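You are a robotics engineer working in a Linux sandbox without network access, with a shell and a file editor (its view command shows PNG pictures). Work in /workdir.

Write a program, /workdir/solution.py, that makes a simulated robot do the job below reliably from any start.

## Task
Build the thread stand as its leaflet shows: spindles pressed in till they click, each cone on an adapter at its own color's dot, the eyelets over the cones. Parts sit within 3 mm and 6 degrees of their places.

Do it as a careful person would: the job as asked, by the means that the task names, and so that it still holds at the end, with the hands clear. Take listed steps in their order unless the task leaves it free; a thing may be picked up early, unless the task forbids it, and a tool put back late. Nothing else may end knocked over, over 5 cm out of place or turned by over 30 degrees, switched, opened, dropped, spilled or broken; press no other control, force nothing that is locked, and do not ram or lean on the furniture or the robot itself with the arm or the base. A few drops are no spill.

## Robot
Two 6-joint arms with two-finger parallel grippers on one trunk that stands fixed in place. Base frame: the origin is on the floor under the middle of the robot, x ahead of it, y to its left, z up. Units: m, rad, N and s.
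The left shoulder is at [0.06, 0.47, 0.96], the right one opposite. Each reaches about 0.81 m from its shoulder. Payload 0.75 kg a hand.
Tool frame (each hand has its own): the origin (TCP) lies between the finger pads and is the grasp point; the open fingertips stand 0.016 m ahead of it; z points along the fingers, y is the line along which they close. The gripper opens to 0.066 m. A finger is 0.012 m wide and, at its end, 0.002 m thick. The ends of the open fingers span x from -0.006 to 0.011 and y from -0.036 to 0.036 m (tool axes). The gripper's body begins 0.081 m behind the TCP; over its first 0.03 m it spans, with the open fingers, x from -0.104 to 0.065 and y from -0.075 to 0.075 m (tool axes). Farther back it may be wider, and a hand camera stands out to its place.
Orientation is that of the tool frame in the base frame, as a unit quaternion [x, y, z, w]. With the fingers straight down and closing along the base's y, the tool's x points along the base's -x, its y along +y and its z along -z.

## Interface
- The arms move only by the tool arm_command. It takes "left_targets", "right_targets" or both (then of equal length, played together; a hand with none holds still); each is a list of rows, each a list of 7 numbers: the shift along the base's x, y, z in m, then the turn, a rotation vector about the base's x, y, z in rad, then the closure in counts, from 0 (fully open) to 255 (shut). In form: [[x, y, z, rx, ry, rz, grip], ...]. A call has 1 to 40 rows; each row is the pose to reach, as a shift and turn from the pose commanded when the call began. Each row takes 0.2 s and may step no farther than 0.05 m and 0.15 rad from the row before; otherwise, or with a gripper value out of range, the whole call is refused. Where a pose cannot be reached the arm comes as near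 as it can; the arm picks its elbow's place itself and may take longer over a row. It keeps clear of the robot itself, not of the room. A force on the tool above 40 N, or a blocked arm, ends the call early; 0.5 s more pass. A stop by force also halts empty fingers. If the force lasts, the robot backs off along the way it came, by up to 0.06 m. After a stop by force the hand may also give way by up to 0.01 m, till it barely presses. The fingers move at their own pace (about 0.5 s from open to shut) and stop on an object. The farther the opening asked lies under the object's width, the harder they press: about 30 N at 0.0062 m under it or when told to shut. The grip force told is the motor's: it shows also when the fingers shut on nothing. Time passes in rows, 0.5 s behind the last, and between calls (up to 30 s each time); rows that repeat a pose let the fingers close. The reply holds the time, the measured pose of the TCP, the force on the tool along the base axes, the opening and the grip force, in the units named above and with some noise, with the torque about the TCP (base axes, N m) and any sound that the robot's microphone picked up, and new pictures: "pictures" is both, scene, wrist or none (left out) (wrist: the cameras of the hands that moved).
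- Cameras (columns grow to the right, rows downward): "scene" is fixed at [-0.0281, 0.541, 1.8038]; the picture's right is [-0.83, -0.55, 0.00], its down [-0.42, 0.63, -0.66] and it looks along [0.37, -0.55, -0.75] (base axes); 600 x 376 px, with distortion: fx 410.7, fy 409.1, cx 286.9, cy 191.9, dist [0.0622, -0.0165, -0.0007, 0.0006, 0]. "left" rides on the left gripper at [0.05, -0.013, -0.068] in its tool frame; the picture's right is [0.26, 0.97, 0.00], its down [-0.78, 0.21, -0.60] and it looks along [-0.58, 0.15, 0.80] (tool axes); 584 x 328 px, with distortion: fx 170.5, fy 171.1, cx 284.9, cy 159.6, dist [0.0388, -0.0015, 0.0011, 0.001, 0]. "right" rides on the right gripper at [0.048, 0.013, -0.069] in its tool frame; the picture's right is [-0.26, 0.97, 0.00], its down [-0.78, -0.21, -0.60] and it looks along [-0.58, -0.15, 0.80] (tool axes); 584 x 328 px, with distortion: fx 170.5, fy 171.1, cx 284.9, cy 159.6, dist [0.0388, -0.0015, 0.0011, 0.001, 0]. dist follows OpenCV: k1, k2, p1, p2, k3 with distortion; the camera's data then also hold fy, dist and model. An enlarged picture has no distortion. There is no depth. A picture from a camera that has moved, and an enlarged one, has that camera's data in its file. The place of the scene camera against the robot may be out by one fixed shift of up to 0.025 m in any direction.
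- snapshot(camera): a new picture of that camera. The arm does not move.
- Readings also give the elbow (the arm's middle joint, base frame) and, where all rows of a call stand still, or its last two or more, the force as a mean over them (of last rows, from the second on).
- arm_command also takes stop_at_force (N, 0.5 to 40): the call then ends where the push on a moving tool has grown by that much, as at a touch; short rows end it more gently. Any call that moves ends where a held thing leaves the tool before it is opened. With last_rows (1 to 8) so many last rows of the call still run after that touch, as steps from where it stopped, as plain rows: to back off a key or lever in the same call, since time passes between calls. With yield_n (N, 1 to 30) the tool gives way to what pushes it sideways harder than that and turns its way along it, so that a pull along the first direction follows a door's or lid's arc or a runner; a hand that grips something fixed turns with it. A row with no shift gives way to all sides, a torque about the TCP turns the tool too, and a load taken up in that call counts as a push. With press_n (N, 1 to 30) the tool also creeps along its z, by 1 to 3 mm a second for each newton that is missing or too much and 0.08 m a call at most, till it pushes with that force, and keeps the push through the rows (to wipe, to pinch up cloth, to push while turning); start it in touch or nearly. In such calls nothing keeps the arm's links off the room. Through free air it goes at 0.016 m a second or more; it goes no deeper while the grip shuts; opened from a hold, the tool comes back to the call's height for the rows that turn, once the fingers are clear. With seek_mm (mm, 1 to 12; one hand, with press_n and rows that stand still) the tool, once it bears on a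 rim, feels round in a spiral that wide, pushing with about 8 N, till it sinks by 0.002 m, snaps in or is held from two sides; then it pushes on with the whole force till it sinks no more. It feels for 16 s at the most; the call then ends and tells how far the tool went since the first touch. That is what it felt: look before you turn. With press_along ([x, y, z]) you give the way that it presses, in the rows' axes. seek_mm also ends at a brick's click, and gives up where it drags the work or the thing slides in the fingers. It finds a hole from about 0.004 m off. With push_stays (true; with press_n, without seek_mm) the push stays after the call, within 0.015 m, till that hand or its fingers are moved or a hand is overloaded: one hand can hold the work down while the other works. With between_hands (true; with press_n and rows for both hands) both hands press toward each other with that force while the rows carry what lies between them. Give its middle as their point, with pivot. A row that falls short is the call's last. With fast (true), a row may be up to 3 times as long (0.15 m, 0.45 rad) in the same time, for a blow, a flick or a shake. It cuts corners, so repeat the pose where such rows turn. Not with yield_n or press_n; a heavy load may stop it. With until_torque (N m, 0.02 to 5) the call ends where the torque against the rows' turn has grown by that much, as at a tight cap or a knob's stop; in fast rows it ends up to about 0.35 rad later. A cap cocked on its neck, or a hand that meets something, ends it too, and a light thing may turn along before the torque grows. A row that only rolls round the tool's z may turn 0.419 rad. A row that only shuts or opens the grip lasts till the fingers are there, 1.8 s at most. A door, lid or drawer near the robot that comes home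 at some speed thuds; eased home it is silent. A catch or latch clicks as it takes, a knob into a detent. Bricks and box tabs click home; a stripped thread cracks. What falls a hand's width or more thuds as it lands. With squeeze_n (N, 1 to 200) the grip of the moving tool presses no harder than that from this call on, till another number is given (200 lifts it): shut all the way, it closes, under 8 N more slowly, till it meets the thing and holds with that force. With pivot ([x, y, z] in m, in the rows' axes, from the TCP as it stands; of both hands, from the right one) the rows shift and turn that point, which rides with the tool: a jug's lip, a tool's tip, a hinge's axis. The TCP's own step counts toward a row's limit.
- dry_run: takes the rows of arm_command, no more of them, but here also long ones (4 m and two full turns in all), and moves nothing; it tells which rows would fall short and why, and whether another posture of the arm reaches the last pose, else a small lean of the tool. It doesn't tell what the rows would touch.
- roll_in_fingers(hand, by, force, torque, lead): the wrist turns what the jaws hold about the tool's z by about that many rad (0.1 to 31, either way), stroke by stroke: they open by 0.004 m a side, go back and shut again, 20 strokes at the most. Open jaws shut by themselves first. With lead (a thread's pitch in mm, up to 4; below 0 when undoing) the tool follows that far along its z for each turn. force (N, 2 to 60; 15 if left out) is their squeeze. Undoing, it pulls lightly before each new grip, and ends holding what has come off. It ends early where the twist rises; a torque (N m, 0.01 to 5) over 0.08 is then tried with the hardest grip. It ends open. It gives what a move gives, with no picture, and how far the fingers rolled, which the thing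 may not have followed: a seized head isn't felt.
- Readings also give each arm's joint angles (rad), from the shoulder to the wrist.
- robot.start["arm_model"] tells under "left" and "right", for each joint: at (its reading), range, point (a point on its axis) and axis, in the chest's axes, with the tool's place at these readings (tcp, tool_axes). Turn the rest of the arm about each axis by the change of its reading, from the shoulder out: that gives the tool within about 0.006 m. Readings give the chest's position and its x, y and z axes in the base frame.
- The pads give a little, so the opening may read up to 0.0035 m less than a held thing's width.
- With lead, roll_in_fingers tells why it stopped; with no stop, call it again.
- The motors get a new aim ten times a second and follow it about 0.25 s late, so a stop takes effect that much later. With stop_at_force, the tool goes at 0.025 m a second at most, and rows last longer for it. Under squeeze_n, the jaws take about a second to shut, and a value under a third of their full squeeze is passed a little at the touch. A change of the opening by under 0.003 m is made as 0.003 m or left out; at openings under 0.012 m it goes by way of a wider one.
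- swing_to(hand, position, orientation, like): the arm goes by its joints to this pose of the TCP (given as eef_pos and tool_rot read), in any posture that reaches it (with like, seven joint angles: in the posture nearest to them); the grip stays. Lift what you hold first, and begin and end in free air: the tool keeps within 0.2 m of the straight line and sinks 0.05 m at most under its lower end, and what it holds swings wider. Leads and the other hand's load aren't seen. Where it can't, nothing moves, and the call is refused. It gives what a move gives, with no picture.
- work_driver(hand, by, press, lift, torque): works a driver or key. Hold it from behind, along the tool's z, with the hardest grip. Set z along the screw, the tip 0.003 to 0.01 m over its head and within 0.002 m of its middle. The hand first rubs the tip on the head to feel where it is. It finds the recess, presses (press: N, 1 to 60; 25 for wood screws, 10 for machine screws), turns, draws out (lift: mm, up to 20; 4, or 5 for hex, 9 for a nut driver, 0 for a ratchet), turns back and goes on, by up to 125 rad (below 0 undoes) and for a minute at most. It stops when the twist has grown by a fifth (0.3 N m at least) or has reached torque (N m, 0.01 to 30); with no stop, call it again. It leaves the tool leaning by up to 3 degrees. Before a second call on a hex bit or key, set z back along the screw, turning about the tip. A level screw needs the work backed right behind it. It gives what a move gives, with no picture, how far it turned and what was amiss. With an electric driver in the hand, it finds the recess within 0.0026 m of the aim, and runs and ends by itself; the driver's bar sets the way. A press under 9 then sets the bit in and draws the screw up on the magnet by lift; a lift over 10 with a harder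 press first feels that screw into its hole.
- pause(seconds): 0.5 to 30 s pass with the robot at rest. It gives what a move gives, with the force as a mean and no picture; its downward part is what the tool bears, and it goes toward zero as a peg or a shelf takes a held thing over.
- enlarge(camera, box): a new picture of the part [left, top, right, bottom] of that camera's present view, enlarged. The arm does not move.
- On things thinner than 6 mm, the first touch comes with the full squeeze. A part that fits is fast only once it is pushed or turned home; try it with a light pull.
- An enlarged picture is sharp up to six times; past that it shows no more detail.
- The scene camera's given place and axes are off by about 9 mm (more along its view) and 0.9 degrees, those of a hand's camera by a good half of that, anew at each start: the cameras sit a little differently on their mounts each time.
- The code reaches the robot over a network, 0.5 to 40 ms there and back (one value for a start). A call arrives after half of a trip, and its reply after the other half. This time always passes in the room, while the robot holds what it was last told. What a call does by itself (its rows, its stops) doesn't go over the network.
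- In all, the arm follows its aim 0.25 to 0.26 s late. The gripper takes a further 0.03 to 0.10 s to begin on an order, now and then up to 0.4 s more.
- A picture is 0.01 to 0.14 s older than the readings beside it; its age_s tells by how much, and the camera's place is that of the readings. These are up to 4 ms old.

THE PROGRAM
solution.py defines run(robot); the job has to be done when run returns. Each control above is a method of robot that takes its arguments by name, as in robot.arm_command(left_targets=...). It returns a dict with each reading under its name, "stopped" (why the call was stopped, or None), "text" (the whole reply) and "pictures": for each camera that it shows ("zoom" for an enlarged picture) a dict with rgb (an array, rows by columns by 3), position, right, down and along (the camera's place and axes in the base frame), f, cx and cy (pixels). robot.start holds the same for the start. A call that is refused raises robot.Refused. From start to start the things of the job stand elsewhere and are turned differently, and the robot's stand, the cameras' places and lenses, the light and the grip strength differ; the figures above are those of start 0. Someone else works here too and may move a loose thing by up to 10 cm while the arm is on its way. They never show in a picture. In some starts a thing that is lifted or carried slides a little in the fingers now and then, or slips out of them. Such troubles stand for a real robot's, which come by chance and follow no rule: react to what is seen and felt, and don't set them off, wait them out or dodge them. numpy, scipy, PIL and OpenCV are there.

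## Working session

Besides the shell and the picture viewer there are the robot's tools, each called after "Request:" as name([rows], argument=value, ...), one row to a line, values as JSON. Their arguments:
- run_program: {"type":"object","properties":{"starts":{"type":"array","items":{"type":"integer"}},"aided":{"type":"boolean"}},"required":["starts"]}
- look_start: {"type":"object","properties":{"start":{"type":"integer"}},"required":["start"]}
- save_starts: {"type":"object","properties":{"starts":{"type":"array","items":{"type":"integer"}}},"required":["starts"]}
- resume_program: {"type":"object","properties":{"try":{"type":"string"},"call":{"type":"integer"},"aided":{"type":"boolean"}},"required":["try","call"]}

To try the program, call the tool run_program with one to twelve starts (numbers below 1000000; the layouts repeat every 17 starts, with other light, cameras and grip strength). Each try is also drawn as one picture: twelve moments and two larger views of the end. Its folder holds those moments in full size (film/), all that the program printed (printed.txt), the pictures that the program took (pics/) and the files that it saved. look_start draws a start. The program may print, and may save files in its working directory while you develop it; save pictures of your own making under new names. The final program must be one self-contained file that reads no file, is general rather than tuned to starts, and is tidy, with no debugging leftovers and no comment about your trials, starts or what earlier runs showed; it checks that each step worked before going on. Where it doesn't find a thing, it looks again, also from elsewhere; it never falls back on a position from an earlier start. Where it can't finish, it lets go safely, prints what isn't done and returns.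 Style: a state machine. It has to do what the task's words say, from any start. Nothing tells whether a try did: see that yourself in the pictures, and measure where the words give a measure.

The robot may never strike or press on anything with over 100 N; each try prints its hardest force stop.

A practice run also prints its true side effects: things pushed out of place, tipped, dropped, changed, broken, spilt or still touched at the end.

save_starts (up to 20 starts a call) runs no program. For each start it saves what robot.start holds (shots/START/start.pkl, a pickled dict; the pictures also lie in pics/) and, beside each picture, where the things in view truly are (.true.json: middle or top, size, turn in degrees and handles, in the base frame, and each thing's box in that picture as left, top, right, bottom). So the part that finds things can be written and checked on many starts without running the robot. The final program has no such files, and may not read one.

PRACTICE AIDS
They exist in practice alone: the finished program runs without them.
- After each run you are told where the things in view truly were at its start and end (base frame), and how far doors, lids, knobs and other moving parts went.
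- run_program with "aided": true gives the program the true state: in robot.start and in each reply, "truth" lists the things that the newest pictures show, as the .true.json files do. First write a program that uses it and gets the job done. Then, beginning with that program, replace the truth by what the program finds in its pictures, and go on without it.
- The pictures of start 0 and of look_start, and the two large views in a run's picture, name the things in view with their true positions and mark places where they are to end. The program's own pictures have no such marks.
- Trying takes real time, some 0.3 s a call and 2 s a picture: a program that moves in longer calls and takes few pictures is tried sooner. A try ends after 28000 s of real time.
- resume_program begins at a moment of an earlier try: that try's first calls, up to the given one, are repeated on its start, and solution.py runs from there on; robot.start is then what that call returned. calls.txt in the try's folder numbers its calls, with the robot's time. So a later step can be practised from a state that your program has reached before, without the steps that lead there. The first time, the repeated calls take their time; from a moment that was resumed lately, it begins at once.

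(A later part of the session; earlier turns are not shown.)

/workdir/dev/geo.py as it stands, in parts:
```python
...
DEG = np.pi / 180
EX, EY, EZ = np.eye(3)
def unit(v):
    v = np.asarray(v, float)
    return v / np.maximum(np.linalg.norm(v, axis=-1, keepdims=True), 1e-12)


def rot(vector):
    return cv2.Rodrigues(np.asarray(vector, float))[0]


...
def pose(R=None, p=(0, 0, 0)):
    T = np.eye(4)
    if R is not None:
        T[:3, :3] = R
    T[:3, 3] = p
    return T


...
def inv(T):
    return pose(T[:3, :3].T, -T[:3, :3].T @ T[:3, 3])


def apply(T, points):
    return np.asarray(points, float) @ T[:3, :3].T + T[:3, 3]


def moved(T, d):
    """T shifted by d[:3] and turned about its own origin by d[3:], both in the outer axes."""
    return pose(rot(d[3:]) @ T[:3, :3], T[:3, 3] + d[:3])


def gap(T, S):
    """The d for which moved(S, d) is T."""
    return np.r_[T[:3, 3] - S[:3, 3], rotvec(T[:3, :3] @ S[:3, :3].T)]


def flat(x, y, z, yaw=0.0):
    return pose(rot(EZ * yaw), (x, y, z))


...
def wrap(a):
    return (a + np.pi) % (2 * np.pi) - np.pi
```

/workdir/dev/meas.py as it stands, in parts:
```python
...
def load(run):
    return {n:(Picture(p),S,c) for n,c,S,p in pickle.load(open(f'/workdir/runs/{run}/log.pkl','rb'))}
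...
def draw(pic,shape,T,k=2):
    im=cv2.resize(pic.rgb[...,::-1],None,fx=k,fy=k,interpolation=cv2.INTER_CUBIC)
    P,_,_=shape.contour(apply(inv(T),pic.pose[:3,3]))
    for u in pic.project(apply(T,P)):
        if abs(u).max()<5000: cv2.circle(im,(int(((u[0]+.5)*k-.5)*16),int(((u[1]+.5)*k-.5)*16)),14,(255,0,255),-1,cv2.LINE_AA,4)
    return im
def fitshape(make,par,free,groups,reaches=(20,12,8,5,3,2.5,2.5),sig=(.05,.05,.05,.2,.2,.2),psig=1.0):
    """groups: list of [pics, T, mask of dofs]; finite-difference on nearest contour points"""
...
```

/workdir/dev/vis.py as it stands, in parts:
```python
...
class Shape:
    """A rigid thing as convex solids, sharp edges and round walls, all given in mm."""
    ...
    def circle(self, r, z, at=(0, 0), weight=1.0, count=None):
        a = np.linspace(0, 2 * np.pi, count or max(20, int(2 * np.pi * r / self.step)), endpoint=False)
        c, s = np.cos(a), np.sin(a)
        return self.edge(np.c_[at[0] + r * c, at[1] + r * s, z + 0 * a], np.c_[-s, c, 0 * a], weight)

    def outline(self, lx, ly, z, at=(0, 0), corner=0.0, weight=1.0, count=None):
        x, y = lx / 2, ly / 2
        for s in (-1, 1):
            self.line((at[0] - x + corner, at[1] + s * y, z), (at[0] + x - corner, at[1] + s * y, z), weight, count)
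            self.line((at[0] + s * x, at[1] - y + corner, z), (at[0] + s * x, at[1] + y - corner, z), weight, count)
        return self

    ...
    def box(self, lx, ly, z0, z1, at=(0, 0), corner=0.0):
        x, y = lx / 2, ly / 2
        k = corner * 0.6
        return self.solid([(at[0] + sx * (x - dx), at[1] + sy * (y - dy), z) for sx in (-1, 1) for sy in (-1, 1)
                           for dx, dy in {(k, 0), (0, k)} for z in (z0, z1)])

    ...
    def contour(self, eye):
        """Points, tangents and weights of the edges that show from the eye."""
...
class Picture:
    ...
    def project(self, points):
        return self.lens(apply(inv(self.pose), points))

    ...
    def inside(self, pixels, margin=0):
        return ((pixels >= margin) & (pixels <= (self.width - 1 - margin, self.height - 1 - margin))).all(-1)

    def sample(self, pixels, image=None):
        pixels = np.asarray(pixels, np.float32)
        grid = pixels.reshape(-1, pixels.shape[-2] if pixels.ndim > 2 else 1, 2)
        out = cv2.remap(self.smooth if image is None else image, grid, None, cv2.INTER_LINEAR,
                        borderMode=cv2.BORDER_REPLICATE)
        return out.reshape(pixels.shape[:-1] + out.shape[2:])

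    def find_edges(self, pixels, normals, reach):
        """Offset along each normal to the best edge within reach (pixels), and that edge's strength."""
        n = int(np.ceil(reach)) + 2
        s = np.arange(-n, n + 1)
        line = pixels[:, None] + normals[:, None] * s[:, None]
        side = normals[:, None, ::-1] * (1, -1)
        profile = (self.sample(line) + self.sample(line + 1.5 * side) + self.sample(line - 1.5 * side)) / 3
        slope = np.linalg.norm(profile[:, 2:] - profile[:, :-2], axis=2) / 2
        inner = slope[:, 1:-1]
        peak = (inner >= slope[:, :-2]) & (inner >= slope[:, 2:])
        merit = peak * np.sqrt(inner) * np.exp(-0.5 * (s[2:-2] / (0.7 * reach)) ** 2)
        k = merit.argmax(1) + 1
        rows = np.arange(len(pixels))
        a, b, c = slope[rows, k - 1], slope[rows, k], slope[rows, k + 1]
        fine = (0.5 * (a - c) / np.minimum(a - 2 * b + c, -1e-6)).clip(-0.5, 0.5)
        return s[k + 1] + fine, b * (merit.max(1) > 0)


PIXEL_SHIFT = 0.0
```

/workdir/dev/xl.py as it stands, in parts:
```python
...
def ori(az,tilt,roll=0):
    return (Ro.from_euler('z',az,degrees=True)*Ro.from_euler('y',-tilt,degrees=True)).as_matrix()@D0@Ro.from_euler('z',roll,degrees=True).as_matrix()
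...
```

View /workdir/v/a.png

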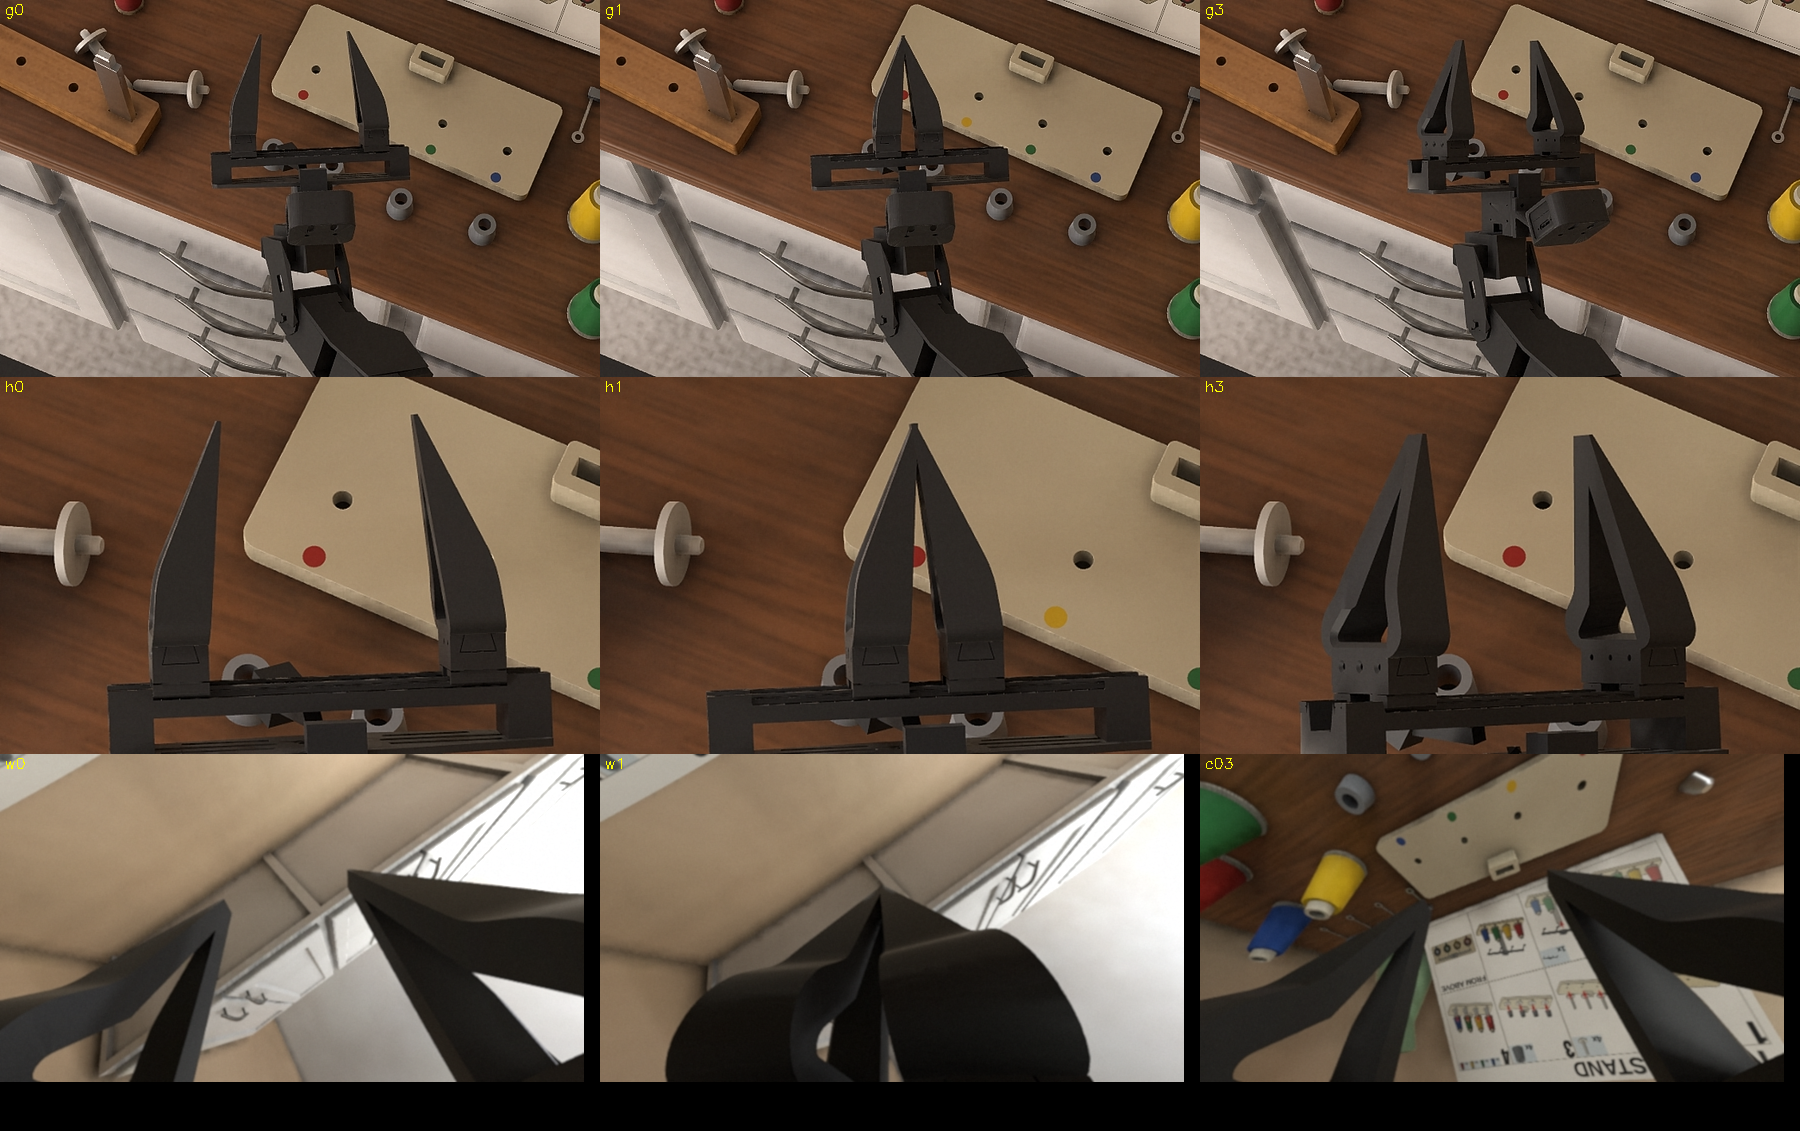

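```bash
cd /workdir/dev; cat > k1.py <<'E'
from meas import *
import sys
run=sys.argv[1]
L=load(run)
def base(h=16,pitch=66,hx=-14,dx=-42.5,rh=4.15,rd=4.85,sx=34,sl=38,sw=21.6,ol=24.8,ow=8.7,lx=100,ly=264,top=38):
    s=Shape(2.0)
    s.box(lx,ly,0,h,corner=8).box(sw,sl,h,top,(sx,0),3)
    s.outline(lx,ly,h,corner=9,count=30).outline(lx,ly,0,corner=9,count=30,weight=.3)
    for k in range(4):
        y=(1.5-k)*pitch; s.circle(rh,h,(hx,y),count=16).circle(rd,h,(dx,y),count=16)
    s.outline(sw,sl,top,(sx,0),3,count=6).outline(ow,ol,top,(sx,0),count=6)
    return s
def fit(pic,sh,T,reaches):
    for reach in reaches:
        P,Tn,W=sh.contour(apply(inv(T),pic.pose[:3,3])); P=apply(T,P); Tn=Tn@T[:3,:3].T
        uv=pic.project(P); t=unit(pic.project(P+Tn*1e-4)-uv); n=t[:,::-1]*(1,-1)
        ok=pic.inside(uv,3); P,uv,n,W=P[ok],uv[ok],n[ok],W[ok]
        o,st=pic.find_edges(uv,n,reach)
        g=np.stack([((pic.project(P+e*1e-5)-uv)*n).sum(1)/1e-5 for e in np.eye(3)],1)
        J=np.c_[g,np.cross(P-T[:3,3],g)]
        x=np.zeros(6)
        for k in range(3):
            w=W*np.clip((st-1.5)/5,0,1)/(1+((o-J@x)/(reach/(3+2*k)))**2)
            x=np.linalg.solve(J.T@(J*w[:,None])+np.diag([1e4]*3+[4e2]*3)*reach,J.T@(w*o))
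        T=moved(T,x)
    return T,(W*(abs(o)<.6)*(st>3)).sum(),np.sqrt((w*o*o).sum()/w.sum())
truth=[t for t in list(L.values())[0][1]['truth'] if t['name']=='thread stand base'] 
B=flat(*eval(sys.argv[2]))
sh=base()
out=[];corr=None
rng=np.random.default_rng(0)
for n,(pic,S,c) in L.items():
    if n[0]!='c':continue
    best=None
    for tr in range(60 if corr is None else 8):
        T0=moved(B,rng.normal(size=6)*[.01,.01,.01,.02,.02,.04]) if corr is None else moved(pic.read@corr@inv(pic.read)@B,(tr>0)*rng.normal(size=6)*[.004,.004,.004,.01,.01,.01])
        r=fit(pic,sh,T0,(10,7,5,3,2.5,2,2))
        if best is None or r[1]>best[1]:best=r
    T=best[0]; corr=inv(pic.read)@T@inv(B)@pic.read
    cam=B@inv(T)@pic.read
    out.append((n,S,pic.read,cam,best[1]))
    tool=pose(Rotation.from_quat(S['right_tool_rot']).as_matrix(),S['right_eef_pos'])
    d=gap(cam@inv(pic.read)@tool,tool)
    print(n,np.round(d*[1000,1000,1000,57.3,57.3,57.3],1),round(best[1]),round(best[2],2))
pickle.dump(out,open(f'kin_{run}.pkl','wb'))
E
time python3 k1.py 006_start7 ".534,-.19,.909,-3*DEG"
```

```text
c00 [-0.2  1.9 -6.5 -0.6  2.  -2.6] 117 0.31
c00_0 [ 2.4  2.3 -9.2  0.   2.3 -2.2] 115 0.31
c00_1 [ 3.2  2.  -9.7  0.1  2.4 -2. ] 117 0.31
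c00_2 [ 0.6  1.9 -7.7 -0.4  2.  -2.6] 113 0.32
c00_3 [ 0.5  2.2 -7.8 -0.4  1.9 -2.6] 112 0.32
c00_4 [ 2.6  1.9 -9.4 -0.1  2.4 -2.1] 118 0.31
c00_5 [ 2.   2.  -8.6 -0.1  2.3 -2.2] 116 0.31
c01 [ 4.8 -2.  -8.8  1.2  1.4 -3. ] 178 0.27
c02 [ 0.2  0.4 -9.   0.1  1.6 -2.9] 150 0.34
c03 [ 2.4 -2.3 -9.1  0.4  1.8 -3. ] 184 0.28
c04 [ 3.5  2.3 -8.3  0.5  2.4 -2. ] 100 0.28
c05 [ 3.3 -3.  -9.1  1.   1.4 -3.3] 126 0.31
c06 [ 1.9 -2.  -8.4 -0.1  1.9 -3.1] 195 0.29
c06_0 [ 1.3 -1.8 -8.9 -0.1  1.8 -3. ] 199 0.28
c06_1 [ 1.1 -2.2 -9.1 -0.2  1.7 -3.1] 191 0.3
c06_2 [ 1.3 -2.4 -8.6 -0.1  1.8 -3.1] 209 0.29
c06_3 [ 0.9 -2.1 -8.9 -0.1  1.7 -3. ] 197 0.3
c06_4 [ 2.  -1.5 -8.7 -0.3  1.9 -3.2] 193 0.29
c06_5 [ 1.  -2.3 -8.5 -0.1  1.7 -3.1] 194 0.29
c07 [ 3.2 -2.1 -9.   1.   1.7 -3.1] 135 0.31
c08 [ 0.5  0.6 -8.8 -0.4  2.  -3.1] 192 0.27
c09 [ 0.7 -3.3 -8.8  0.5  1.  -3.2] 154 0.31
c10 [ 1.8 -2.9 -8.6  0.5  1.1 -3.3] 159 0.31
c11 [ 0.7 -0.  -9.  -0.   1.9 -3. ] 168 0.28
c12 [ 5.4 -1.9 -8.8  1.3  1.8 -3.1] 140 0.25
c12_0 [ 5.8 -2.2 -8.4  1.3  1.8 -3. ] 117 0.26
c12_1 [ 5.8 -2.1 -8.5  1.2  1.7 -3.1] 134 0.25
c12_2 [ 5.9 -1.9 -8.5  1.3  1.7 -3.1] 136 0.26
c12_3 [ 5.5 -1.5 -8.8  1.2  1.6 -3.1] 143 0.26
c12_4 [ 5.7 -1.8 -8.8  1.2  1.7 -3.1] 141 0.25
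c12_5 [ 5.7 -1.9 -8.8  1.2  1.7 -3.1] 147 0.25
c13 [ 3.8  0.5 -9.2  0.6  2.5 -2.3] 131 0.31
c14 [ 4.  -2.8 -7.9  1.3  0.9 -3. ] 115 0.3
c15 [ 3.8 -2.1 -8.7  0.8  1.1 -3.3] 171 0.28
c16 [ 1.7 -1.4 -8.9 -0.3  1.9 -3.2] 186 0.3
c17 [ 4.1 -0.5 -9.5  0.9  2.1 -2.8] 179 0.28
c18 [11.9  0.6 -4.1  1.1  3.6 -3.7] 82 0.22
c18_0 [12.8  0.2 -3.5  1.   4.  -3.7] 80 0.21
c18_1 [12.7  0.2 -3.7  1.   3.8 -3.7] 80 0.22
c18_2 [14.6  0.2 -2.9  1.   4.3 -3.8] 80 0.22
c18_3 [13.7  0.3 -3.2  1.   4.2 -3.8] 79 0.21
c18_4 [ -1.8  -0.  -10.7   1.   -0.8  -3.4] 80 0.28
c18_5 [13.2  0.2 -3.   1.   4.  -3.8] 80 0.21
c19 [ 3.7 -3.4 -8.4  1.   0.9 -3.1] 159 0.28
c20 [ 2.2  0.7 -9.6  0.2  2.3 -2.8] 200 0.27
c21 [ 1.1 -0.6 -9.  -0.   1.4 -3.1] 197 0.28
c22 [ 9.6  1.3 -6.4  0.6  5.1 -2.8] 72 0.22
c23 [ 3.1 -0.2 -9.4  0.8  1.9 -2.9] 149 0.32
c24 [ 1.9  0.2 -9.3  0.1  2.  -2.8] 116 0.34
c24_0 [  1.8   0.2 -10.    0.4   2.   -2.7] 103 0.35
c24_1 [ 2.2  0.1 -9.3  0.2  2.  -2.6] 97 0.37
c24_2 [ 2.1  0.4 -9.5  0.3  2.1 -2.8] 110 0.35
c24_3 [ 2.2  0.4 -9.2  0.2  2.  -2.6] 101 0.36
c24_4 [ 2.   0.5 -9.5  0.1  2.1 -2.7] 107 0.35
c24_5 [  2.6  -0.4 -11.9   1.    1.7  -2.1] 108 0.36
c25 [ 9.6  0.9 -5.7  0.9  4.3 -3.4] 68 0.24
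c26 [ 1.9 -0.6 -9.3 -0.   1.7 -3.1] 186 0.27
c27 [ 3.   0.3 -9.4  0.4  2.3 -2.8] 154 0.28
c28 [ 1.5  0.1 -8.8 -0.2  2.2 -3.1] 199 0.32
c29 [ 2.2 -1.4 -8.9  0.1  1.6 -3.4] 126 0.32
c30 [ 1.7  0.5 -8.7  0.6  1.  -3. ] 106 0.34
c30_0 [ 4.7  0.  -8.   0.5  1.8 -2.3] 110 0.25
c30_1 [ 3.   0.3 -8.3  0.6  1.2 -2.7] 112 0.3
c30_2 [ 1.7  0.3 -8.7  0.6  1.  -3. ] 106 0.34
c30_3 [ 1.6  0.6 -8.6  0.6  0.9 -3. ] 110 0.33
c30_4 [ 2.7  0.4 -8.5  0.5  1.2 -2.7] 113 0.31
c30_5 [ 4.   0.2 -8.   0.6  1.6 -2.4] 113 0.25
c31 [ 6.3 -2.9 -9.4  1.3  0.9 -3. ] 122 0.3
c32 [ 1.3  0.6 -8.6 -0.2  1.9 -2.8] 118 0.33
c33 [ 0.9 -3.1 -9.   0.3  1.1 -3.1] 195 0.34
c34 [ 4.2 -0.2 -9.5  0.8  2.2 -2.8] 139 0.3
c35 [ 1.4  0.1 -8.4 -0.5  2.3 -3.1] 171 0.3
real	0m4.237s
user	0m4.096s
sys	0m0.281s
```

```bash
cd /workdir/dev; cat > k2.py <<'E'
from meas import *
import vis
L=load('006_start7'); K=pickle.load(open('kin_006_start7.pkl','rb'))
def base(h=16,pitch=66,hx=-14,dx=-42.5,rh=4.15,rd=4.85,sx=34,sl=38,sw=21.6,ol=24.8,ow=8.7,lx=100,ly=264,top=38,hd=0):
    s=Shape(2.0)
    s.box(lx,ly,0,h,corner=8).box(sw,sl,h,top,(sx,0),3)
    s.outline(lx,ly,h,corner=9,count=30).outline(lx,ly,0,corner=9,count=30,weight=.5)
    for k in range(4):
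        y=(1.5-k)*pitch; s.circle(rh,h,(hx,y),count=16).circle(rd,h+hd,(dx,y),count=16)
    s.outline(sw,sl,top,(sx,0),3,count=6).outline(ow,ol,top,(sx,0),count=6)
    return s
B=flat(.534,-.19,.909,-3*DEG)
for ps in (0,-.5):
    vis.PIXEL_SHIFT=ps
    G=[]
    for n,S,rd,cam,q in K:
        if len(n)==3 and q>115:
            p=L[n][0]; G.append([[p],rd@inv(cam)@B])
    par=dict(h=16,pitch=66,hx=-14,dx=-42.5,rh=4.15,rd=4.85,sx=34,sl=38,sw=21.6,ol=24.8,ow=8.7,lx=100,ly=264,top=38,hd=0)
    par=fitshape(base,par,[k for k in par if k not in('pitch',)],G,reaches=(3,3,3,3,2.5,2.5,2,2,2))
ims=[draw(g[0][0],base(**par),g[1],3)[:500,400:1300] for g in G[:4]]
cv2.imwrite('../v/a.png',np.vstack([np.hstack(ims[:2]),np.hstack(ims[2:])]))
E
time python3 k2.py
```

```text
rms [0.23, 0.15, 0.16, 0.16, 0.14, 0.18, 0.16, 0.16, 0.19, 0.17, 0.13, 0.12, 0.18, 0.16, 0.14, 0.15, 0.2, 0.16, 0.21, 0.15, 0.18, 0.18, 0.14, 0.16, 0.18, 0.23, 0.21, 0.19, 0.18, 0.2, 0.17]
{'h': 14.59, 'pitch': 66.0, 'hx': -14.01, 'dx': -42.99, 'rh': 3.63, 'rd': 4.53, 'sx': 34.44, 'sl': 38.79, 'sw': 21.87, 'ol': 24.22, 'ow': 7.88, 'lx': 100.77, 'ly': 264.56, 'top': 34.3, 'hd': 0.6}
rms [0.23, 0.16, 0.16, 0.16, 0.15, 0.18, 0.16, 0.16, 0.18, 0.17, 0.13, 0.12, 0.18, 0.16, 0.14, 0.16, 0.2, 0.16, 0.21, 0.14, 0.19, 0.18, 0.13, 0.16, 0.18, 0.23, 0.21, 0.19, 0.18, 0.2, 0.18]
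{'h': 14.63, 'pitch': 66.0, 'hx': -14.02, 'dx': -43.01, 'rh': 3.63, 'rd': 4.53, 'sx': 34.32, 'sl': 38.72, 'sw': 21.86, 'ol': 24.2, 'ow': 7.87, 'lx': 100.84, 'ly': 264.52, 'top': 34.49, 'hd': 0.58}
real	0m4.653s
user	0m6.434s
sys	0m0.283s
```

```bash
cd /workdir/dev; for g in 1.6 2.2; do sed -i "s/^        self.smooth = .*/        self.smooth = cv2.GaussianBlur((self.rgb.astype(np.float32)\/255)**$g*255, (0, 0), 0.8)/" vis.py; sed -i 's/for ps in (0,-.5)/for ps in (-.5,)/' k2.py; python3 k2.py; python3 m1.py | tail -4|head -2; done
```

```text
rms [0.21, 0.15, 0.14, 0.15, 0.13, 0.16, 0.14, 0.14, 0.17, 0.17, 0.12, 0.1, 0.17, 0.15, 0.15, 0.14, 0.18, 0.16, 0.18, 0.14, 0.18, 0.17, 0.12, 0.14, 0.16, 0.21, 0.18, 0.17, 0.17, 0.2, 0.15]
{'h': 14.42, 'pitch': 66.0, 'hx': -13.88, 'dx': -42.89, 'rh': 3.84, 'rd': 4.69, 'sx': 34.36, 'sl': 38.34, 'sw': 21.62, 'ol': 24.52, 'ow': 8.32, 'lx': 100.49, 'ly': 264.08, 'top': 34.29, 'hd': 0.6}
rms [0.2, 0.24, 0.22, 0.24]
{'h': 14.53, 'pitch': 66.0, 'hx': -13.85, 'dx': -42.56, 'rh': 4.17, 'rd': 4.88, 'sx': 34.11, 'sl': 37.91, 'sw': 21.48, 'ol': 24.85, 'ow': 8.71, 'lx': 100.15, 'ly': 263.88, 'top': 34.85}
rms [0.21, 0.14, 0.14, 0.14, 0.12, 0.15, 0.14, 0.14, 0.17, 0.16, 0.13, 0.1, 0.17, 0.15, 0.15, 0.14, 0.17, 0.15, 0.17, 0.13, 0.18, 0.17, 0.12, 0.13, 0.15, 0.19, 0.16, 0.16, 0.16, 0.19, 0.15]
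{'h': 14.23, 'pitch': 66.0, 'hx': -13.78, 'dx': -42.8, 'rh': 4.0, 'rd': 4.82, 'sx': 34.38, 'sl': 38.03, 'sw': 21.43, 'ol': 24.8, 'ow': 8.73, 'lx': 100.19, 'ly': 263.74, 'top': 34.12, 'hd': 0.62}
rms [0.21, 0.23, 0.21, 0.23]
{'h': 14.43, 'pitch': 66.0, 'hx': -13.85, 'dx': -42.58, 'rh': 4.2, 'rd': 4.92, 'sx': 34.1, 'sl': 37.88, 'sw': 21.48, 'ol': 24.89, 'ow': 8.75, 'lx': 100.17, 'ly': 263.84, 'top': 34.76}
```

```bash
cd /workdir/dev; python3 - <<'E'
import re
s=open('vis.py').read()
s=re.sub(r"        self.smooth = .*\n","        self.light = cv2.GaussianBlur((self.rgb.astype(np.float32) / 255) ** GAMMA, (0, 0), 0.8)\n",s)
s=s.replace("self.smooth if image","self.light if image")
s=s.replace("""        inner = slope[:, 1:-1]
        peak = (inner >= slope[:, :-2]) & (inner >= slope[:, 2:])
        merit = peak * np.sqrt(inner) *""","""        shade = 255 * profile ** (1 / GAMMA)
        strength = np.linalg.norm(shade[:, 3:-1] - shade[:, 1:-3], axis=2) / 2
        inner = slope[:, 1:-1]
        peak = (inner >= slope[:, :-2]) & (inner >= slope[:, 2:])
        merit = peak * np.sqrt(strength) *""")
s=s.replace("np.minimum(a - 2 * b + c, -1e-6)","np.minimum(a - 2 * b + c, -1e-9)")
s=s.replace("return s[k + 1] + fine, b * (merit.max(1) > 0)","return s[k + 1] + fine, strength[rows, k - 1] * (merit.max(1) > 0)")
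s=s.replace("PIXEL_SHIFT = 0.0","PIXEL_SHIFT = -0.5\nGAMMA = 2.2")
open('vis.py','w').write(s)
s=open('k1.py').read()
a=s.index('def base'); b=s.index('def fit')
s=s[:a]+'''def base():
    s=Shape(2.0)
    s.box(100,264,4,18,corner=8).box(21.5,38,18,38,(34.2,0),3)
    s.outline(100,264,18,corner=9,count=30).outline(100,264,4,corner=9,count=30,weight=.5)
    for k in range(4):
        y=(1.5-k)*66; s.circle(4.15,18,(-13.9,y),count=16).circle(4.9,18.5,(-42.7,y),count=16)
    s.outline(21.5,38,38,(34.2,0),3,count=6).outline(8.8,24.9,38,(34.2,0),count=6)
    return s
'''+s[b:]
open('k1.py','w').write(s)
E
python3 k1.py 006_start7 ".534,-.19,.909,-3*DEG" | awk 'NR%4==1'
cat > k3.py <<'E'
from geo import *
import pickle,sys
K=pickle.load(open(sys.argv[1],'rb'))
def chain(q,side):
    sg=1 if side=='right' else -1
    q1,q2,_,q4,q5,q6,q7=q; q1,q5,q7=sg*q1,sg*q5,sg*q7
    sh=np.array([.06,-.47*sg,.96])
    R1=rot(EZ*q1); R2=R1@rot(EY*q2); el=sh+R2@[.0596,0,.3]
    R3=R2@rot(EY*q4); wr=el+R3@[0,0,.3]; R4=R3@rot(EZ*q5); R5=R4@rot(EY*q6); R6=R5@rot(EZ*q7)
    tcp=wr+R6@[0,0,.1997]
    pts=np.array([sh,sh,el,wr,wr,wr]); ax=np.array([EZ,R1[:,1],R1[:,1],R3[:,2],R4[:,1],R6[:,2]])
    return pts,ax,pose(R6,tcp)
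rows=[];ys=[];W=[];names=[]
for n,S,rd,cam,qual in K:
    if qual<110:continue
    q=S['right_joint angles']; pts,ax,T=chain(q,'right')
    tool=pose(Rotation.from_quat(S['right_tool_rot']).as_matrix(),S['right_eef_pos'])
    if n in('c00','c05','c10'):print('fk',np.round(gap(T,tool)*1000,1), np.round((inv(tool)@rd)[:3,3]*1000,1))
    c=rd[:3,3]
    J=np.c_[np.cross(ax,c-pts),ax].T
    ms=[(.8,(pts[1]+2*pts[2])/3,1),(.6,(pts[2]+pts[3])/2,2),(.6,apply(T,[-.01,0,-.12]),5)]
    tau=np.array([sum(np.cross(p-pts[j],-EZ*9.81*m)@ax[j] for m,p,l in ms if l>=j) for j in range(6)])
    M=np.zeros((6,6));M[:3,:3]=M[3:,3:]=rd[:3,:3]
    W_=np.zeros((6,4));W_[:3,:3]=np.eye(3);W_[:3,3]=np.cross(EZ,c-[.534,-.19,0]);W_[5,3]=1
    rows.append(np.c_[J,M,W_,J*tau,J*np.tanh(tau/.03)]); ys.append(gap(cam,rd)); names.append(n)
A=np.array(rows);y=np.array(ys)
w=np.array([1/.4e-3]*3+[1/(.15*DEG)]*3)
for label,sig in [('mount only',[1e-9]*6+[.005]*3+[.01]*3+[.001]*3+[.005]+[1e-9]*12),('offsets',[.03]*6+[.005]*3+[.01]*3+[.001]*3+[.005]+[1e-9]*12),('+flex',[.03]*6+[.005]*3+[.01]*3+[.001]*3+[.005]+[.005,.005,.01,.03,.03,.03]+[1e-9]*6),('+play',[.03]*6+[.005]*3+[.01]*3+[.001]*3+[.005]+[.005,.005,.01,.03,.03,.03]+[.01]*6)]:
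    Aw=(A*w[None,:,None]).reshape(-1,A.shape[2]); yw=(y*w).ravel()
    x=np.linalg.solve(Aw.T@Aw+np.diag(1/np.array(sig)**2),Aw.T@yw)
    r=(y-A@x)*[1000,1000,1000,57.3,57.3,57.3]
    print(label,'rms',r.std(0).round(2)); print('  off',(x[:6]/DEG).round(2),'mount',(x[6:9]*1e3).round(1),(x[9:12]/DEG).round(2),'w',(x[12:16]*1e3).round(1),'flex',(x[16:22]/DEG).round(2),'play',(x[22:]/DEG).round(2))
for n,v in list(zip(names,r))[:30]:print(n,v.round(2))
E
python3 k3.py kin_006_start7.pkl
```

```text
c00 [ 1.3  0.6 -7.5  0.1  2.3 -2.8] 178 0.16
c00_3 [ 1.5  0.9 -7.6  0.2  2.3 -2.7] 174 0.16
c02 [ 0.9 -0.2 -7.5  0.   2.  -3.1] 238 0.14
c06 [ 1.  -2.  -6.7 -0.3  1.7 -3.2] 275 0.17
c06_3 [ 0.5 -1.9 -7.2 -0.3  1.6 -3.2] 270 0.16
c08 [ 0.4 -1.  -7.4 -0.1  2.1 -3.1] 272 0.14
c12 [ 4.7 -2.3 -7.1  1.2  1.8 -2.9] 188 0.12
c12_3 [ 5.  -1.9 -7.2  1.2  1.6 -2.9] 191 0.13
c14 [ 4.1 -3.  -6.7  1.2  0.8 -3.1] 162 0.16
c18 [ 4.3 -2.7 -6.6  1.5  1.  -3. ] 102 0.11
c18_3 [ 4.9 -3.  -6.2  1.4  1.1 -3.1] 104 0.13
c20 [ 2.4  0.1 -8.   0.2  2.3 -2.9] 278 0.16
c24 [ 2.4 -0.6 -7.6  0.2  2.2 -3. ] 196 0.15
c24_3 [ 2.3 -0.2 -7.6  0.2  2.2 -2.9] 188 0.15
c26 [ 1.4 -1.7 -7.5  0.1  1.7 -3.2] 261 0.13
c30 [ 3.  -1.4 -7.8  1.   1.8 -3. ] 177 0.12
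c30_3 [ 3.  -1.3 -7.6  1.   1.8 -2.9] 178 0.12
c32 [ 1.6 -0.3 -7.5  0.   2.  -3.1] 205 0.15
fk [ 0.3  0.4  1.1  1.6 -1.6 -0.1] [ 46.8  11.1 -70.2]
fk [-0.   0.2  0.2  0.1 -0.2  2.4] [ 45.3  12.3 -69.8]
fk [-0.4  0.3  0.1  0.6  0.5  2.5] [ 45.9  12.5 -70.1]
mount only rms [0.35 0.5  0.61 0.38 0.3  0.28]
  off [-0.  0.  0.  0.  0.  0.] mount [ 1.7 -2.9  4.7] [ 1.43 -1.92  1.81] w [  0.6  -1.7  -1.  -12. ] flex [ 0.  0.  0. -0.  0. -0.] play [ 0.  0.  0. -0.  0. -0.]
offsets rms [0.22 0.3  0.27 0.07 0.06 0.06]
  off [-0.17  0.12  0.02  0.12  1.05  2.53] mount [-0.2 -2.3  4.2] [ 0.46 -0.33  0.12] w [ 1.7  1.3 -0.3 -3.7] flex [ 0. -0.  0. -0. -0. -0.] play [ 0.  0.  0.  0.  0. -0.]
+flex rms [0.21 0.3  0.26 0.07 0.06 0.06]
  off [-0.18  0.29 -0.22  0.12  1.09  2.52] mount [-0.1 -2.1  4.1] [ 0.49 -0.33  0.13] w [ 1.4  1.1 -0.3 -3.7] flex [ 0.   -0.02  0.06 -0.14 -0.27 -0.14] play [ 0.  0. -0.  0.  0. -0.]
+play rms [0.21 0.3  0.26 0.07 0.06 0.06]
  off [-0.18  0.26 -0.2   0.12  0.98  2.52] mount [-0.1 -2.1  4.1] [ 0.48 -0.34  0.13] w [ 1.4  1.1 -0.3 -3.7] flex [ 0.   -0.02  0.06 -0.18 -0.26 -0.01] play [ 0.    0.03 -0.02  0.01  0.11 -0.01]
c00 [-0.33 -0.01  0.05 -0.08 -0.07 -0.1 ]
c00_0 [-0.19  0.22 -0.07 -0.01 -0.05 -0.02]
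c00_1 [ 0.29  0.12 -0.06 -0.01  0.09  0.01]
c00_2 [ 0.01 -0.02  0.03  0.02  0.05  0.02]
c00_3 [ 0.06  0.15 -0.03 -0.01  0.03  0.03]
c00_4 [ 0.05 -0.02 -0.33 -0.01  0.05  0.04]
c00_5 [-0.14  0.06  0.15 -0.01  0.03  0.02]
c01 [-0.25  0.18  0.07  0.06 -0.01  0.09]
c02 [-0.17  0.15  0.06 -0.07 -0.07 -0.08]
c03 [ 0.17 -0.29  0.23 -0.    0.09  0.13]
c04 [-0.04 -0.61  0.19 -0.05  0.04  0.05]
c05 [-0.26  0.62 -1.2  -0.18 -0.15 -0.06]
c06 [ 0.28 -0.36  0.46  0.04  0.06  0.01]
c06_0 [-0.04 -0.04  0.01  0.02  0.04  0.04]
c06_1 [-0.05 -0.32 -0.21  0.03  0.01  0.  ]
c06_2 [-0.18 -0.54  0.25  0.04  0.04  0.03]
c06_3 [-0.19 -0.22 -0.05  0.04  0.03  0.06]
c06_4 [ 0.42  0.21  0.1  -0.01  0.09 -0.01]
c06_5 [-0.07 -0.33  0.32  0.05  0.    0.02]
c07 [-0.26  0.62 -0.49 -0.16 -0.04 -0.04]
c08 [ 0.06 -0.13  0.05 -0.06  0.02 -0.09]
c09 [ 0.16 -0.1   0.   -0.01  0.16  0.09]
c10 [0.42 0.18 0.38 0.08 0.14 0.02]
c11 [ 0.24 -0.16  0.12 -0.07  0.03 -0.03]
c12 [-0.25 -0.28  0.1   0.15  0.07  0.  ]
c12_0 [-0.19 -0.58  0.23  0.13 -0.07  0.06]
c12_1 [-0.08 -0.49  0.2   0.1  -0.02 -0.  ]
c12_2 [ 0.09  0.    0.16  0.09 -0.03 -0.02]
c12_3 [-0.06  0.17 -0.18  0.05 -0.06  0.  ]
c12_4 [ 0.23 -0.28  0.06  0.1  -0.02  0.02]
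```

```bash
cd /workdir
cat > dev/kin.py <<'E'
from geo import *

# ---------------------------------------------------------------- kinematics

UPPER_ARM = np.array([0.0596, 0.0, 0.3])
FOREARM = 0.3
HAND = 0.1997
JOINT_LOW = np.array([-3.054, -1.815, 0.035, -3.054, -1.832, -3.054])
JOINT_HIGH = np.array([3.054, 1.221, 3.106, 3.054, 2.199, 3.054])
SHOULDER = {"left": np.array([0.06, 0.47, 0.96]), "right": np.array([0.06, -0.47, 0.96])}


def turn_z(a):
    c, s = np.cos(a), np.sin(a)
    return np.array([[c, -s, 0], [s, c, 0], [0, 0, 1]])


def turn_y(a):
    c, s = np.cos(a), np.sin(a)
    return np.array([[c, 0, s], [0, 1, 0], [-s, 0, c]])


def chain(side, q):
    """A point on each joint's axis, the axes and the tool's pose at the joint angles q."""
    shoulder = SHOULDER[side]
    waist = turn_z(q[0])
    upper = waist @ turn_y(q[1])
    fore = upper @ turn_y(q[2])
    fork = fore @ turn_z(q[3])
    tool = fork @ turn_y(q[4]) @ turn_z(q[5])
    elbow = shoulder + upper @ UPPER_ARM
    wrist = elbow + fore[:, 2] * FOREARM
    return (np.array([shoulder, shoulder, elbow, wrist, wrist, wrist]),
            np.array([EZ, waist[:, 1], waist[:, 1], fore[:, 2], fork[:, 1], tool[:, 2]]),
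            pose(tool, wrist + tool[:, 2] * HAND))


def jacobian(side, q, point=None):
    points, axes, tool = chain(side, q)
    return np.c_[np.cross(axes, (tool[:3, 3] if point is None else point) - points), axes].T


def joints_for(side, T, near=None):
    """Elbow-up joint angles for the tool pose T (the wrist as near to `near` as may be), or None."""
    x, y, z = T[:3, 3] - T[:3, 2] * HAND - SHOULDER[side]
    out, span, upper = np.hypot(x, y), np.sqrt(x * x + y * y + z * z), np.linalg.norm(UPPER_ARM)
    if not 0.05 < span < upper + FOREARM:
        return None
    crook = np.arctan2(UPPER_ARM[0], UPPER_ARM[2])
    bend = np.arccos((span ** 2 - upper ** 2 - FOREARM ** 2) / (2 * upper * FOREARM))
    lift = np.arctan2(out, z) - np.arctan2(FOREARM * np.sin(bend), upper + FOREARM * np.cos(bend))
    waist = np.arctan2(y, x)
    W = (turn_z(waist) @ turn_y(lift + bend)).T @ T[:3, :3]
    q = np.array([waist, lift - crook, bend + crook, np.arctan2(W[1, 2], W[0, 2]),
                  np.arccos(np.clip(W[2, 2], -1, 1)), np.arctan2(W[2, 1], -W[2, 0])])
    if near is not None:
        other = np.r_[q[:3], wrap(q[3] + np.pi), -q[4], wrap(q[5] + np.pi)]
        if np.abs(other - near)[3:].sum() < np.abs(q - near)[3:].sum():
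            q = other
    return q if (q > JOINT_LOW).all() and (q < JOINT_HIGH).all() else None
E
cat > solution.py <<'E'
import sys; sys.path.insert(0,'/workdir/dev')
from xl import *
from kin import *
def run(robot):
    S=dict(robot.start); h='right'
    def rd(): return pose(Ro.from_quat(S[h+'_tool_rot']).as_matrix(),S[h+'_eef_pos'])
    def qr(): return np.array(S[h+'_joint angles'])[[0,1,3,4,5,6]]
    st={'cmd':rd()}; log=[]
    def send(Ts,tag,**kw):
        rows=[list(gap(T,st['cmd']))+[0] for T in Ts]
        S.update(robot.arm_command(right_targets=rows,pictures='none',**kw)); st['cmd']=Ts[-1]
        log.append((tag,S['t'],joints_for(h,st['cmd']),qr(),st['cmd'],rd(),S[h+'_force'],S['stopped']))
    def go(T,tag):
        d=gap(T,st['cmd']); n=int(max(np.linalg.norm(d[:3])/.04,np.linalg.norm(d[3:])/.12))+1
        send([moved(st['cmd'],d*(i+1)/n) for i in range(n)],tag)
    rng=np.random.default_rng(0)
    for P in [pose(ori(30,40),[.52,-.12,1.03]),pose(ori(10,15),[.42,-.3,1.08])]:
        go(P,'go'); q0=joints_for(h,P)
        amp=np.array([.03,.02,.03,.08,.05,.08])
        for s in list(np.linspace(0,1,7))+list(np.linspace(1,-1,13))[1:]+list(np.linspace(-1,1,13))[1:]:
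            go(chain(h,q0+amp*s)[2],'ramp')
        for k in range(3):
            S.update(robot.pause(seconds=2)); log.append(('pause',S['t'],joints_for(h,st['cmd']),qr(),st['cmd'],rd(),S[h+'_force'],None))
        for k in range(8):
            go(chain(h,q0+amp*rng.uniform(-1,1,6))[2],'rand')
    pickle.dump(log,open('log.pkl','wb'))
E
```

```text
(no output)
```

Request:
run_program(starts=[7,12])

```text
start 7: the program ran to its end; ended at 78 s after 86 calls; force stops 0; side effects: none; picture: runs/007_start7/film.png
truly, at the start (base frame, m): thread stand base middle [0.534, -0.19, 0.928], turned -93.0 degrees; cone adapter middle [0.432, -0.085, 0.922], turned 37.0 degrees; red thread cone middle [0.426, -0.5, 0.95], turned -23.0 degrees; cone adapter middle [0.438, -0.142, 0.922], turned 59.0 degrees; yellow thread cone middle [0.488, -0.384, 0.95], turned -16.0 degrees; cone adapter middle [0.432, -0.213, 0.922], turned 114.0 degrees; green thread cone middle [0.402, -0.413, 0.95], turned 25.0 degrees; cone adapter middle [0.437, -0.293, 0.922], turned 73.0 degrees; blue thread cone middle [0.509, -0.528, 0.95], turned -156.0 degrees; flat mast middle [0.412, 0.06, 0.994], turned -96.0 degrees; thread guide bar middle [0.587, -0.445, 0.917], turned -90.0 degrees; cone spindle middle [0.482, 0.316, 0.922], turned 12.0 degrees; cone spindle middle [0.43, 0.229, 0.963], turned -96.0 degrees; cone spindle middle [0.459, 0.101, 0.922], turned -46.0 degrees; cone spindle middle [0.458, 0.032, 0.922], turned 146.0 degrees; spindle rack middle [0.424, 0.177, 0.923], turned -96.0 degrees
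truly, at the end (base frame, m): thread stand base middle [0.534, -0.19, 0.928], turned -93.0 degrees; cone adapter middle [0.432, -0.085, 0.922], turned 37.0 degrees; red thread cone middle [0.426, -0.5, 0.95], turned -23.0 degrees; cone adapter middle [0.438, -0.142, 0.922], turned 59.0 degrees; yellow thread cone middle [0.488, -0.384, 0.95], turned -16.0 degrees; cone adapter middle [0.432, -0.213, 0.922], turned 114.0 degrees; green thread cone middle [0.402, -0.413, 0.95], turned 25.0 degrees; cone adapter middle [0.437, -0.293, 0.922], turned 73.0 degrees; blue thread cone middle [0.509, -0.528, 0.95], turned -156.0 degrees; flat mast middle [0.412, 0.06, 0.994], turned -96.0 degrees; thread guide bar middle [0.587, -0.445, 0.917], turned -90.0 degrees; cone spindle middle [0.482, 0.316, 0.922], turned 12.0 degrees; cone spindle middle [0.43, 0.229, 0.963], turned -96.0 degrees; cone spindle middle [0.459, 0.101, 0.922], turned -46.0 degrees; cone spindle middle [0.458, 0.032, 0.922], turned 146.0 degrees; spindle rack middle [0.424, 0.177, 0.923], turned -96.0 degrees

start 12: the program ran to its end; ended at 76 s after 86 calls; force stops 0; side effects: none; picture: runs/007_start12/film.png
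truly, at the start (base frame, m): thread stand base middle [0.577, -0.201, 0.928], turned -92.0 degrees; cone adapter middle [0.483, -0.081, 0.922], turned 165.0 degrees; red thread cone middle [0.492, -0.603, 0.95], turned -95.0 degrees; cone adapter middle [0.469, -0.189, 0.922], turned -106.0 degrees; yellow thread cone middle [0.535, -0.429, 0.95], turned -108.0 degrees; cone adapter middle [0.467, -0.274, 0.922], turned -81.0 degrees; green thread cone middle [0.452, -0.442, 0.95], turned -13.0 degrees; cone adapter middle [0.463, -0.359, 0.922], turned -150.0 degrees; blue thread cone middle [0.56, -0.539, 0.95], turned -87.0 degrees; flat mast middle [0.485, 0.02, 0.994], turned -87.0 degrees; thread guide bar middle [0.634, -0.508, 0.917], turned -89.0 degrees; cone spindle middle [0.51, 0.279, 0.922], turned 83.0 degrees; cone spindle middle [0.436, 0.209, 0.922], turned -5.0 degrees; cone spindle middle [0.524, 0.155, 0.934], turned 6.0 degrees; cone spindle middle [0.483, 0.074, 0.963], turned -87.0 degrees; spindle rack middle [0.479, 0.138, 0.923], turned -87.0 degrees
truly, at the end (base frame, m): thread stand base middle [0.577, -0.201, 0.928], turned -92.0 degrees; cone adapter middle [0.483, -0.081, 0.922], turned 165.0 degrees; red thread cone middle [0.492, -0.603, 0.95], turned -95.0 degrees; cone adapter middle [0.469, -0.189, 0.922], turned -106.0 degrees; yellow thread cone middle [0.535, -0.429, 0.95], turned -108.0 degrees; cone adapter middle [0.467, -0.274, 0.922], turned -81.0 degrees; green thread cone middle [0.452, -0.442, 0.95], turned -13.0 degrees; cone adapter middle [0.463, -0.359, 0.922], turned -150.0 degrees; blue thread cone middle [0.56, -0.539, 0.95], turned -87.0 degrees; flat mast middle [0.485, 0.02, 0.994], turned -87.0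 degrees; thread guide bar middle [0.634, -0.508, 0.917], turned -89.0 degrees; cone spindle middle [0.51, 0.279, 0.922], turned 83.0 degrees; cone spindle middle [0.436, 0.209, 0.922], turned -5.0 degrees; cone spindle middle [0.524, 0.155, 0.934], turned 6.0 degrees; cone spindle middle [0.483, 0.074, 0.963], turned -87.0 degrees; thread stand leaflet middle [0.784, -0.213, 1.042], turned -91.0 degrees
```

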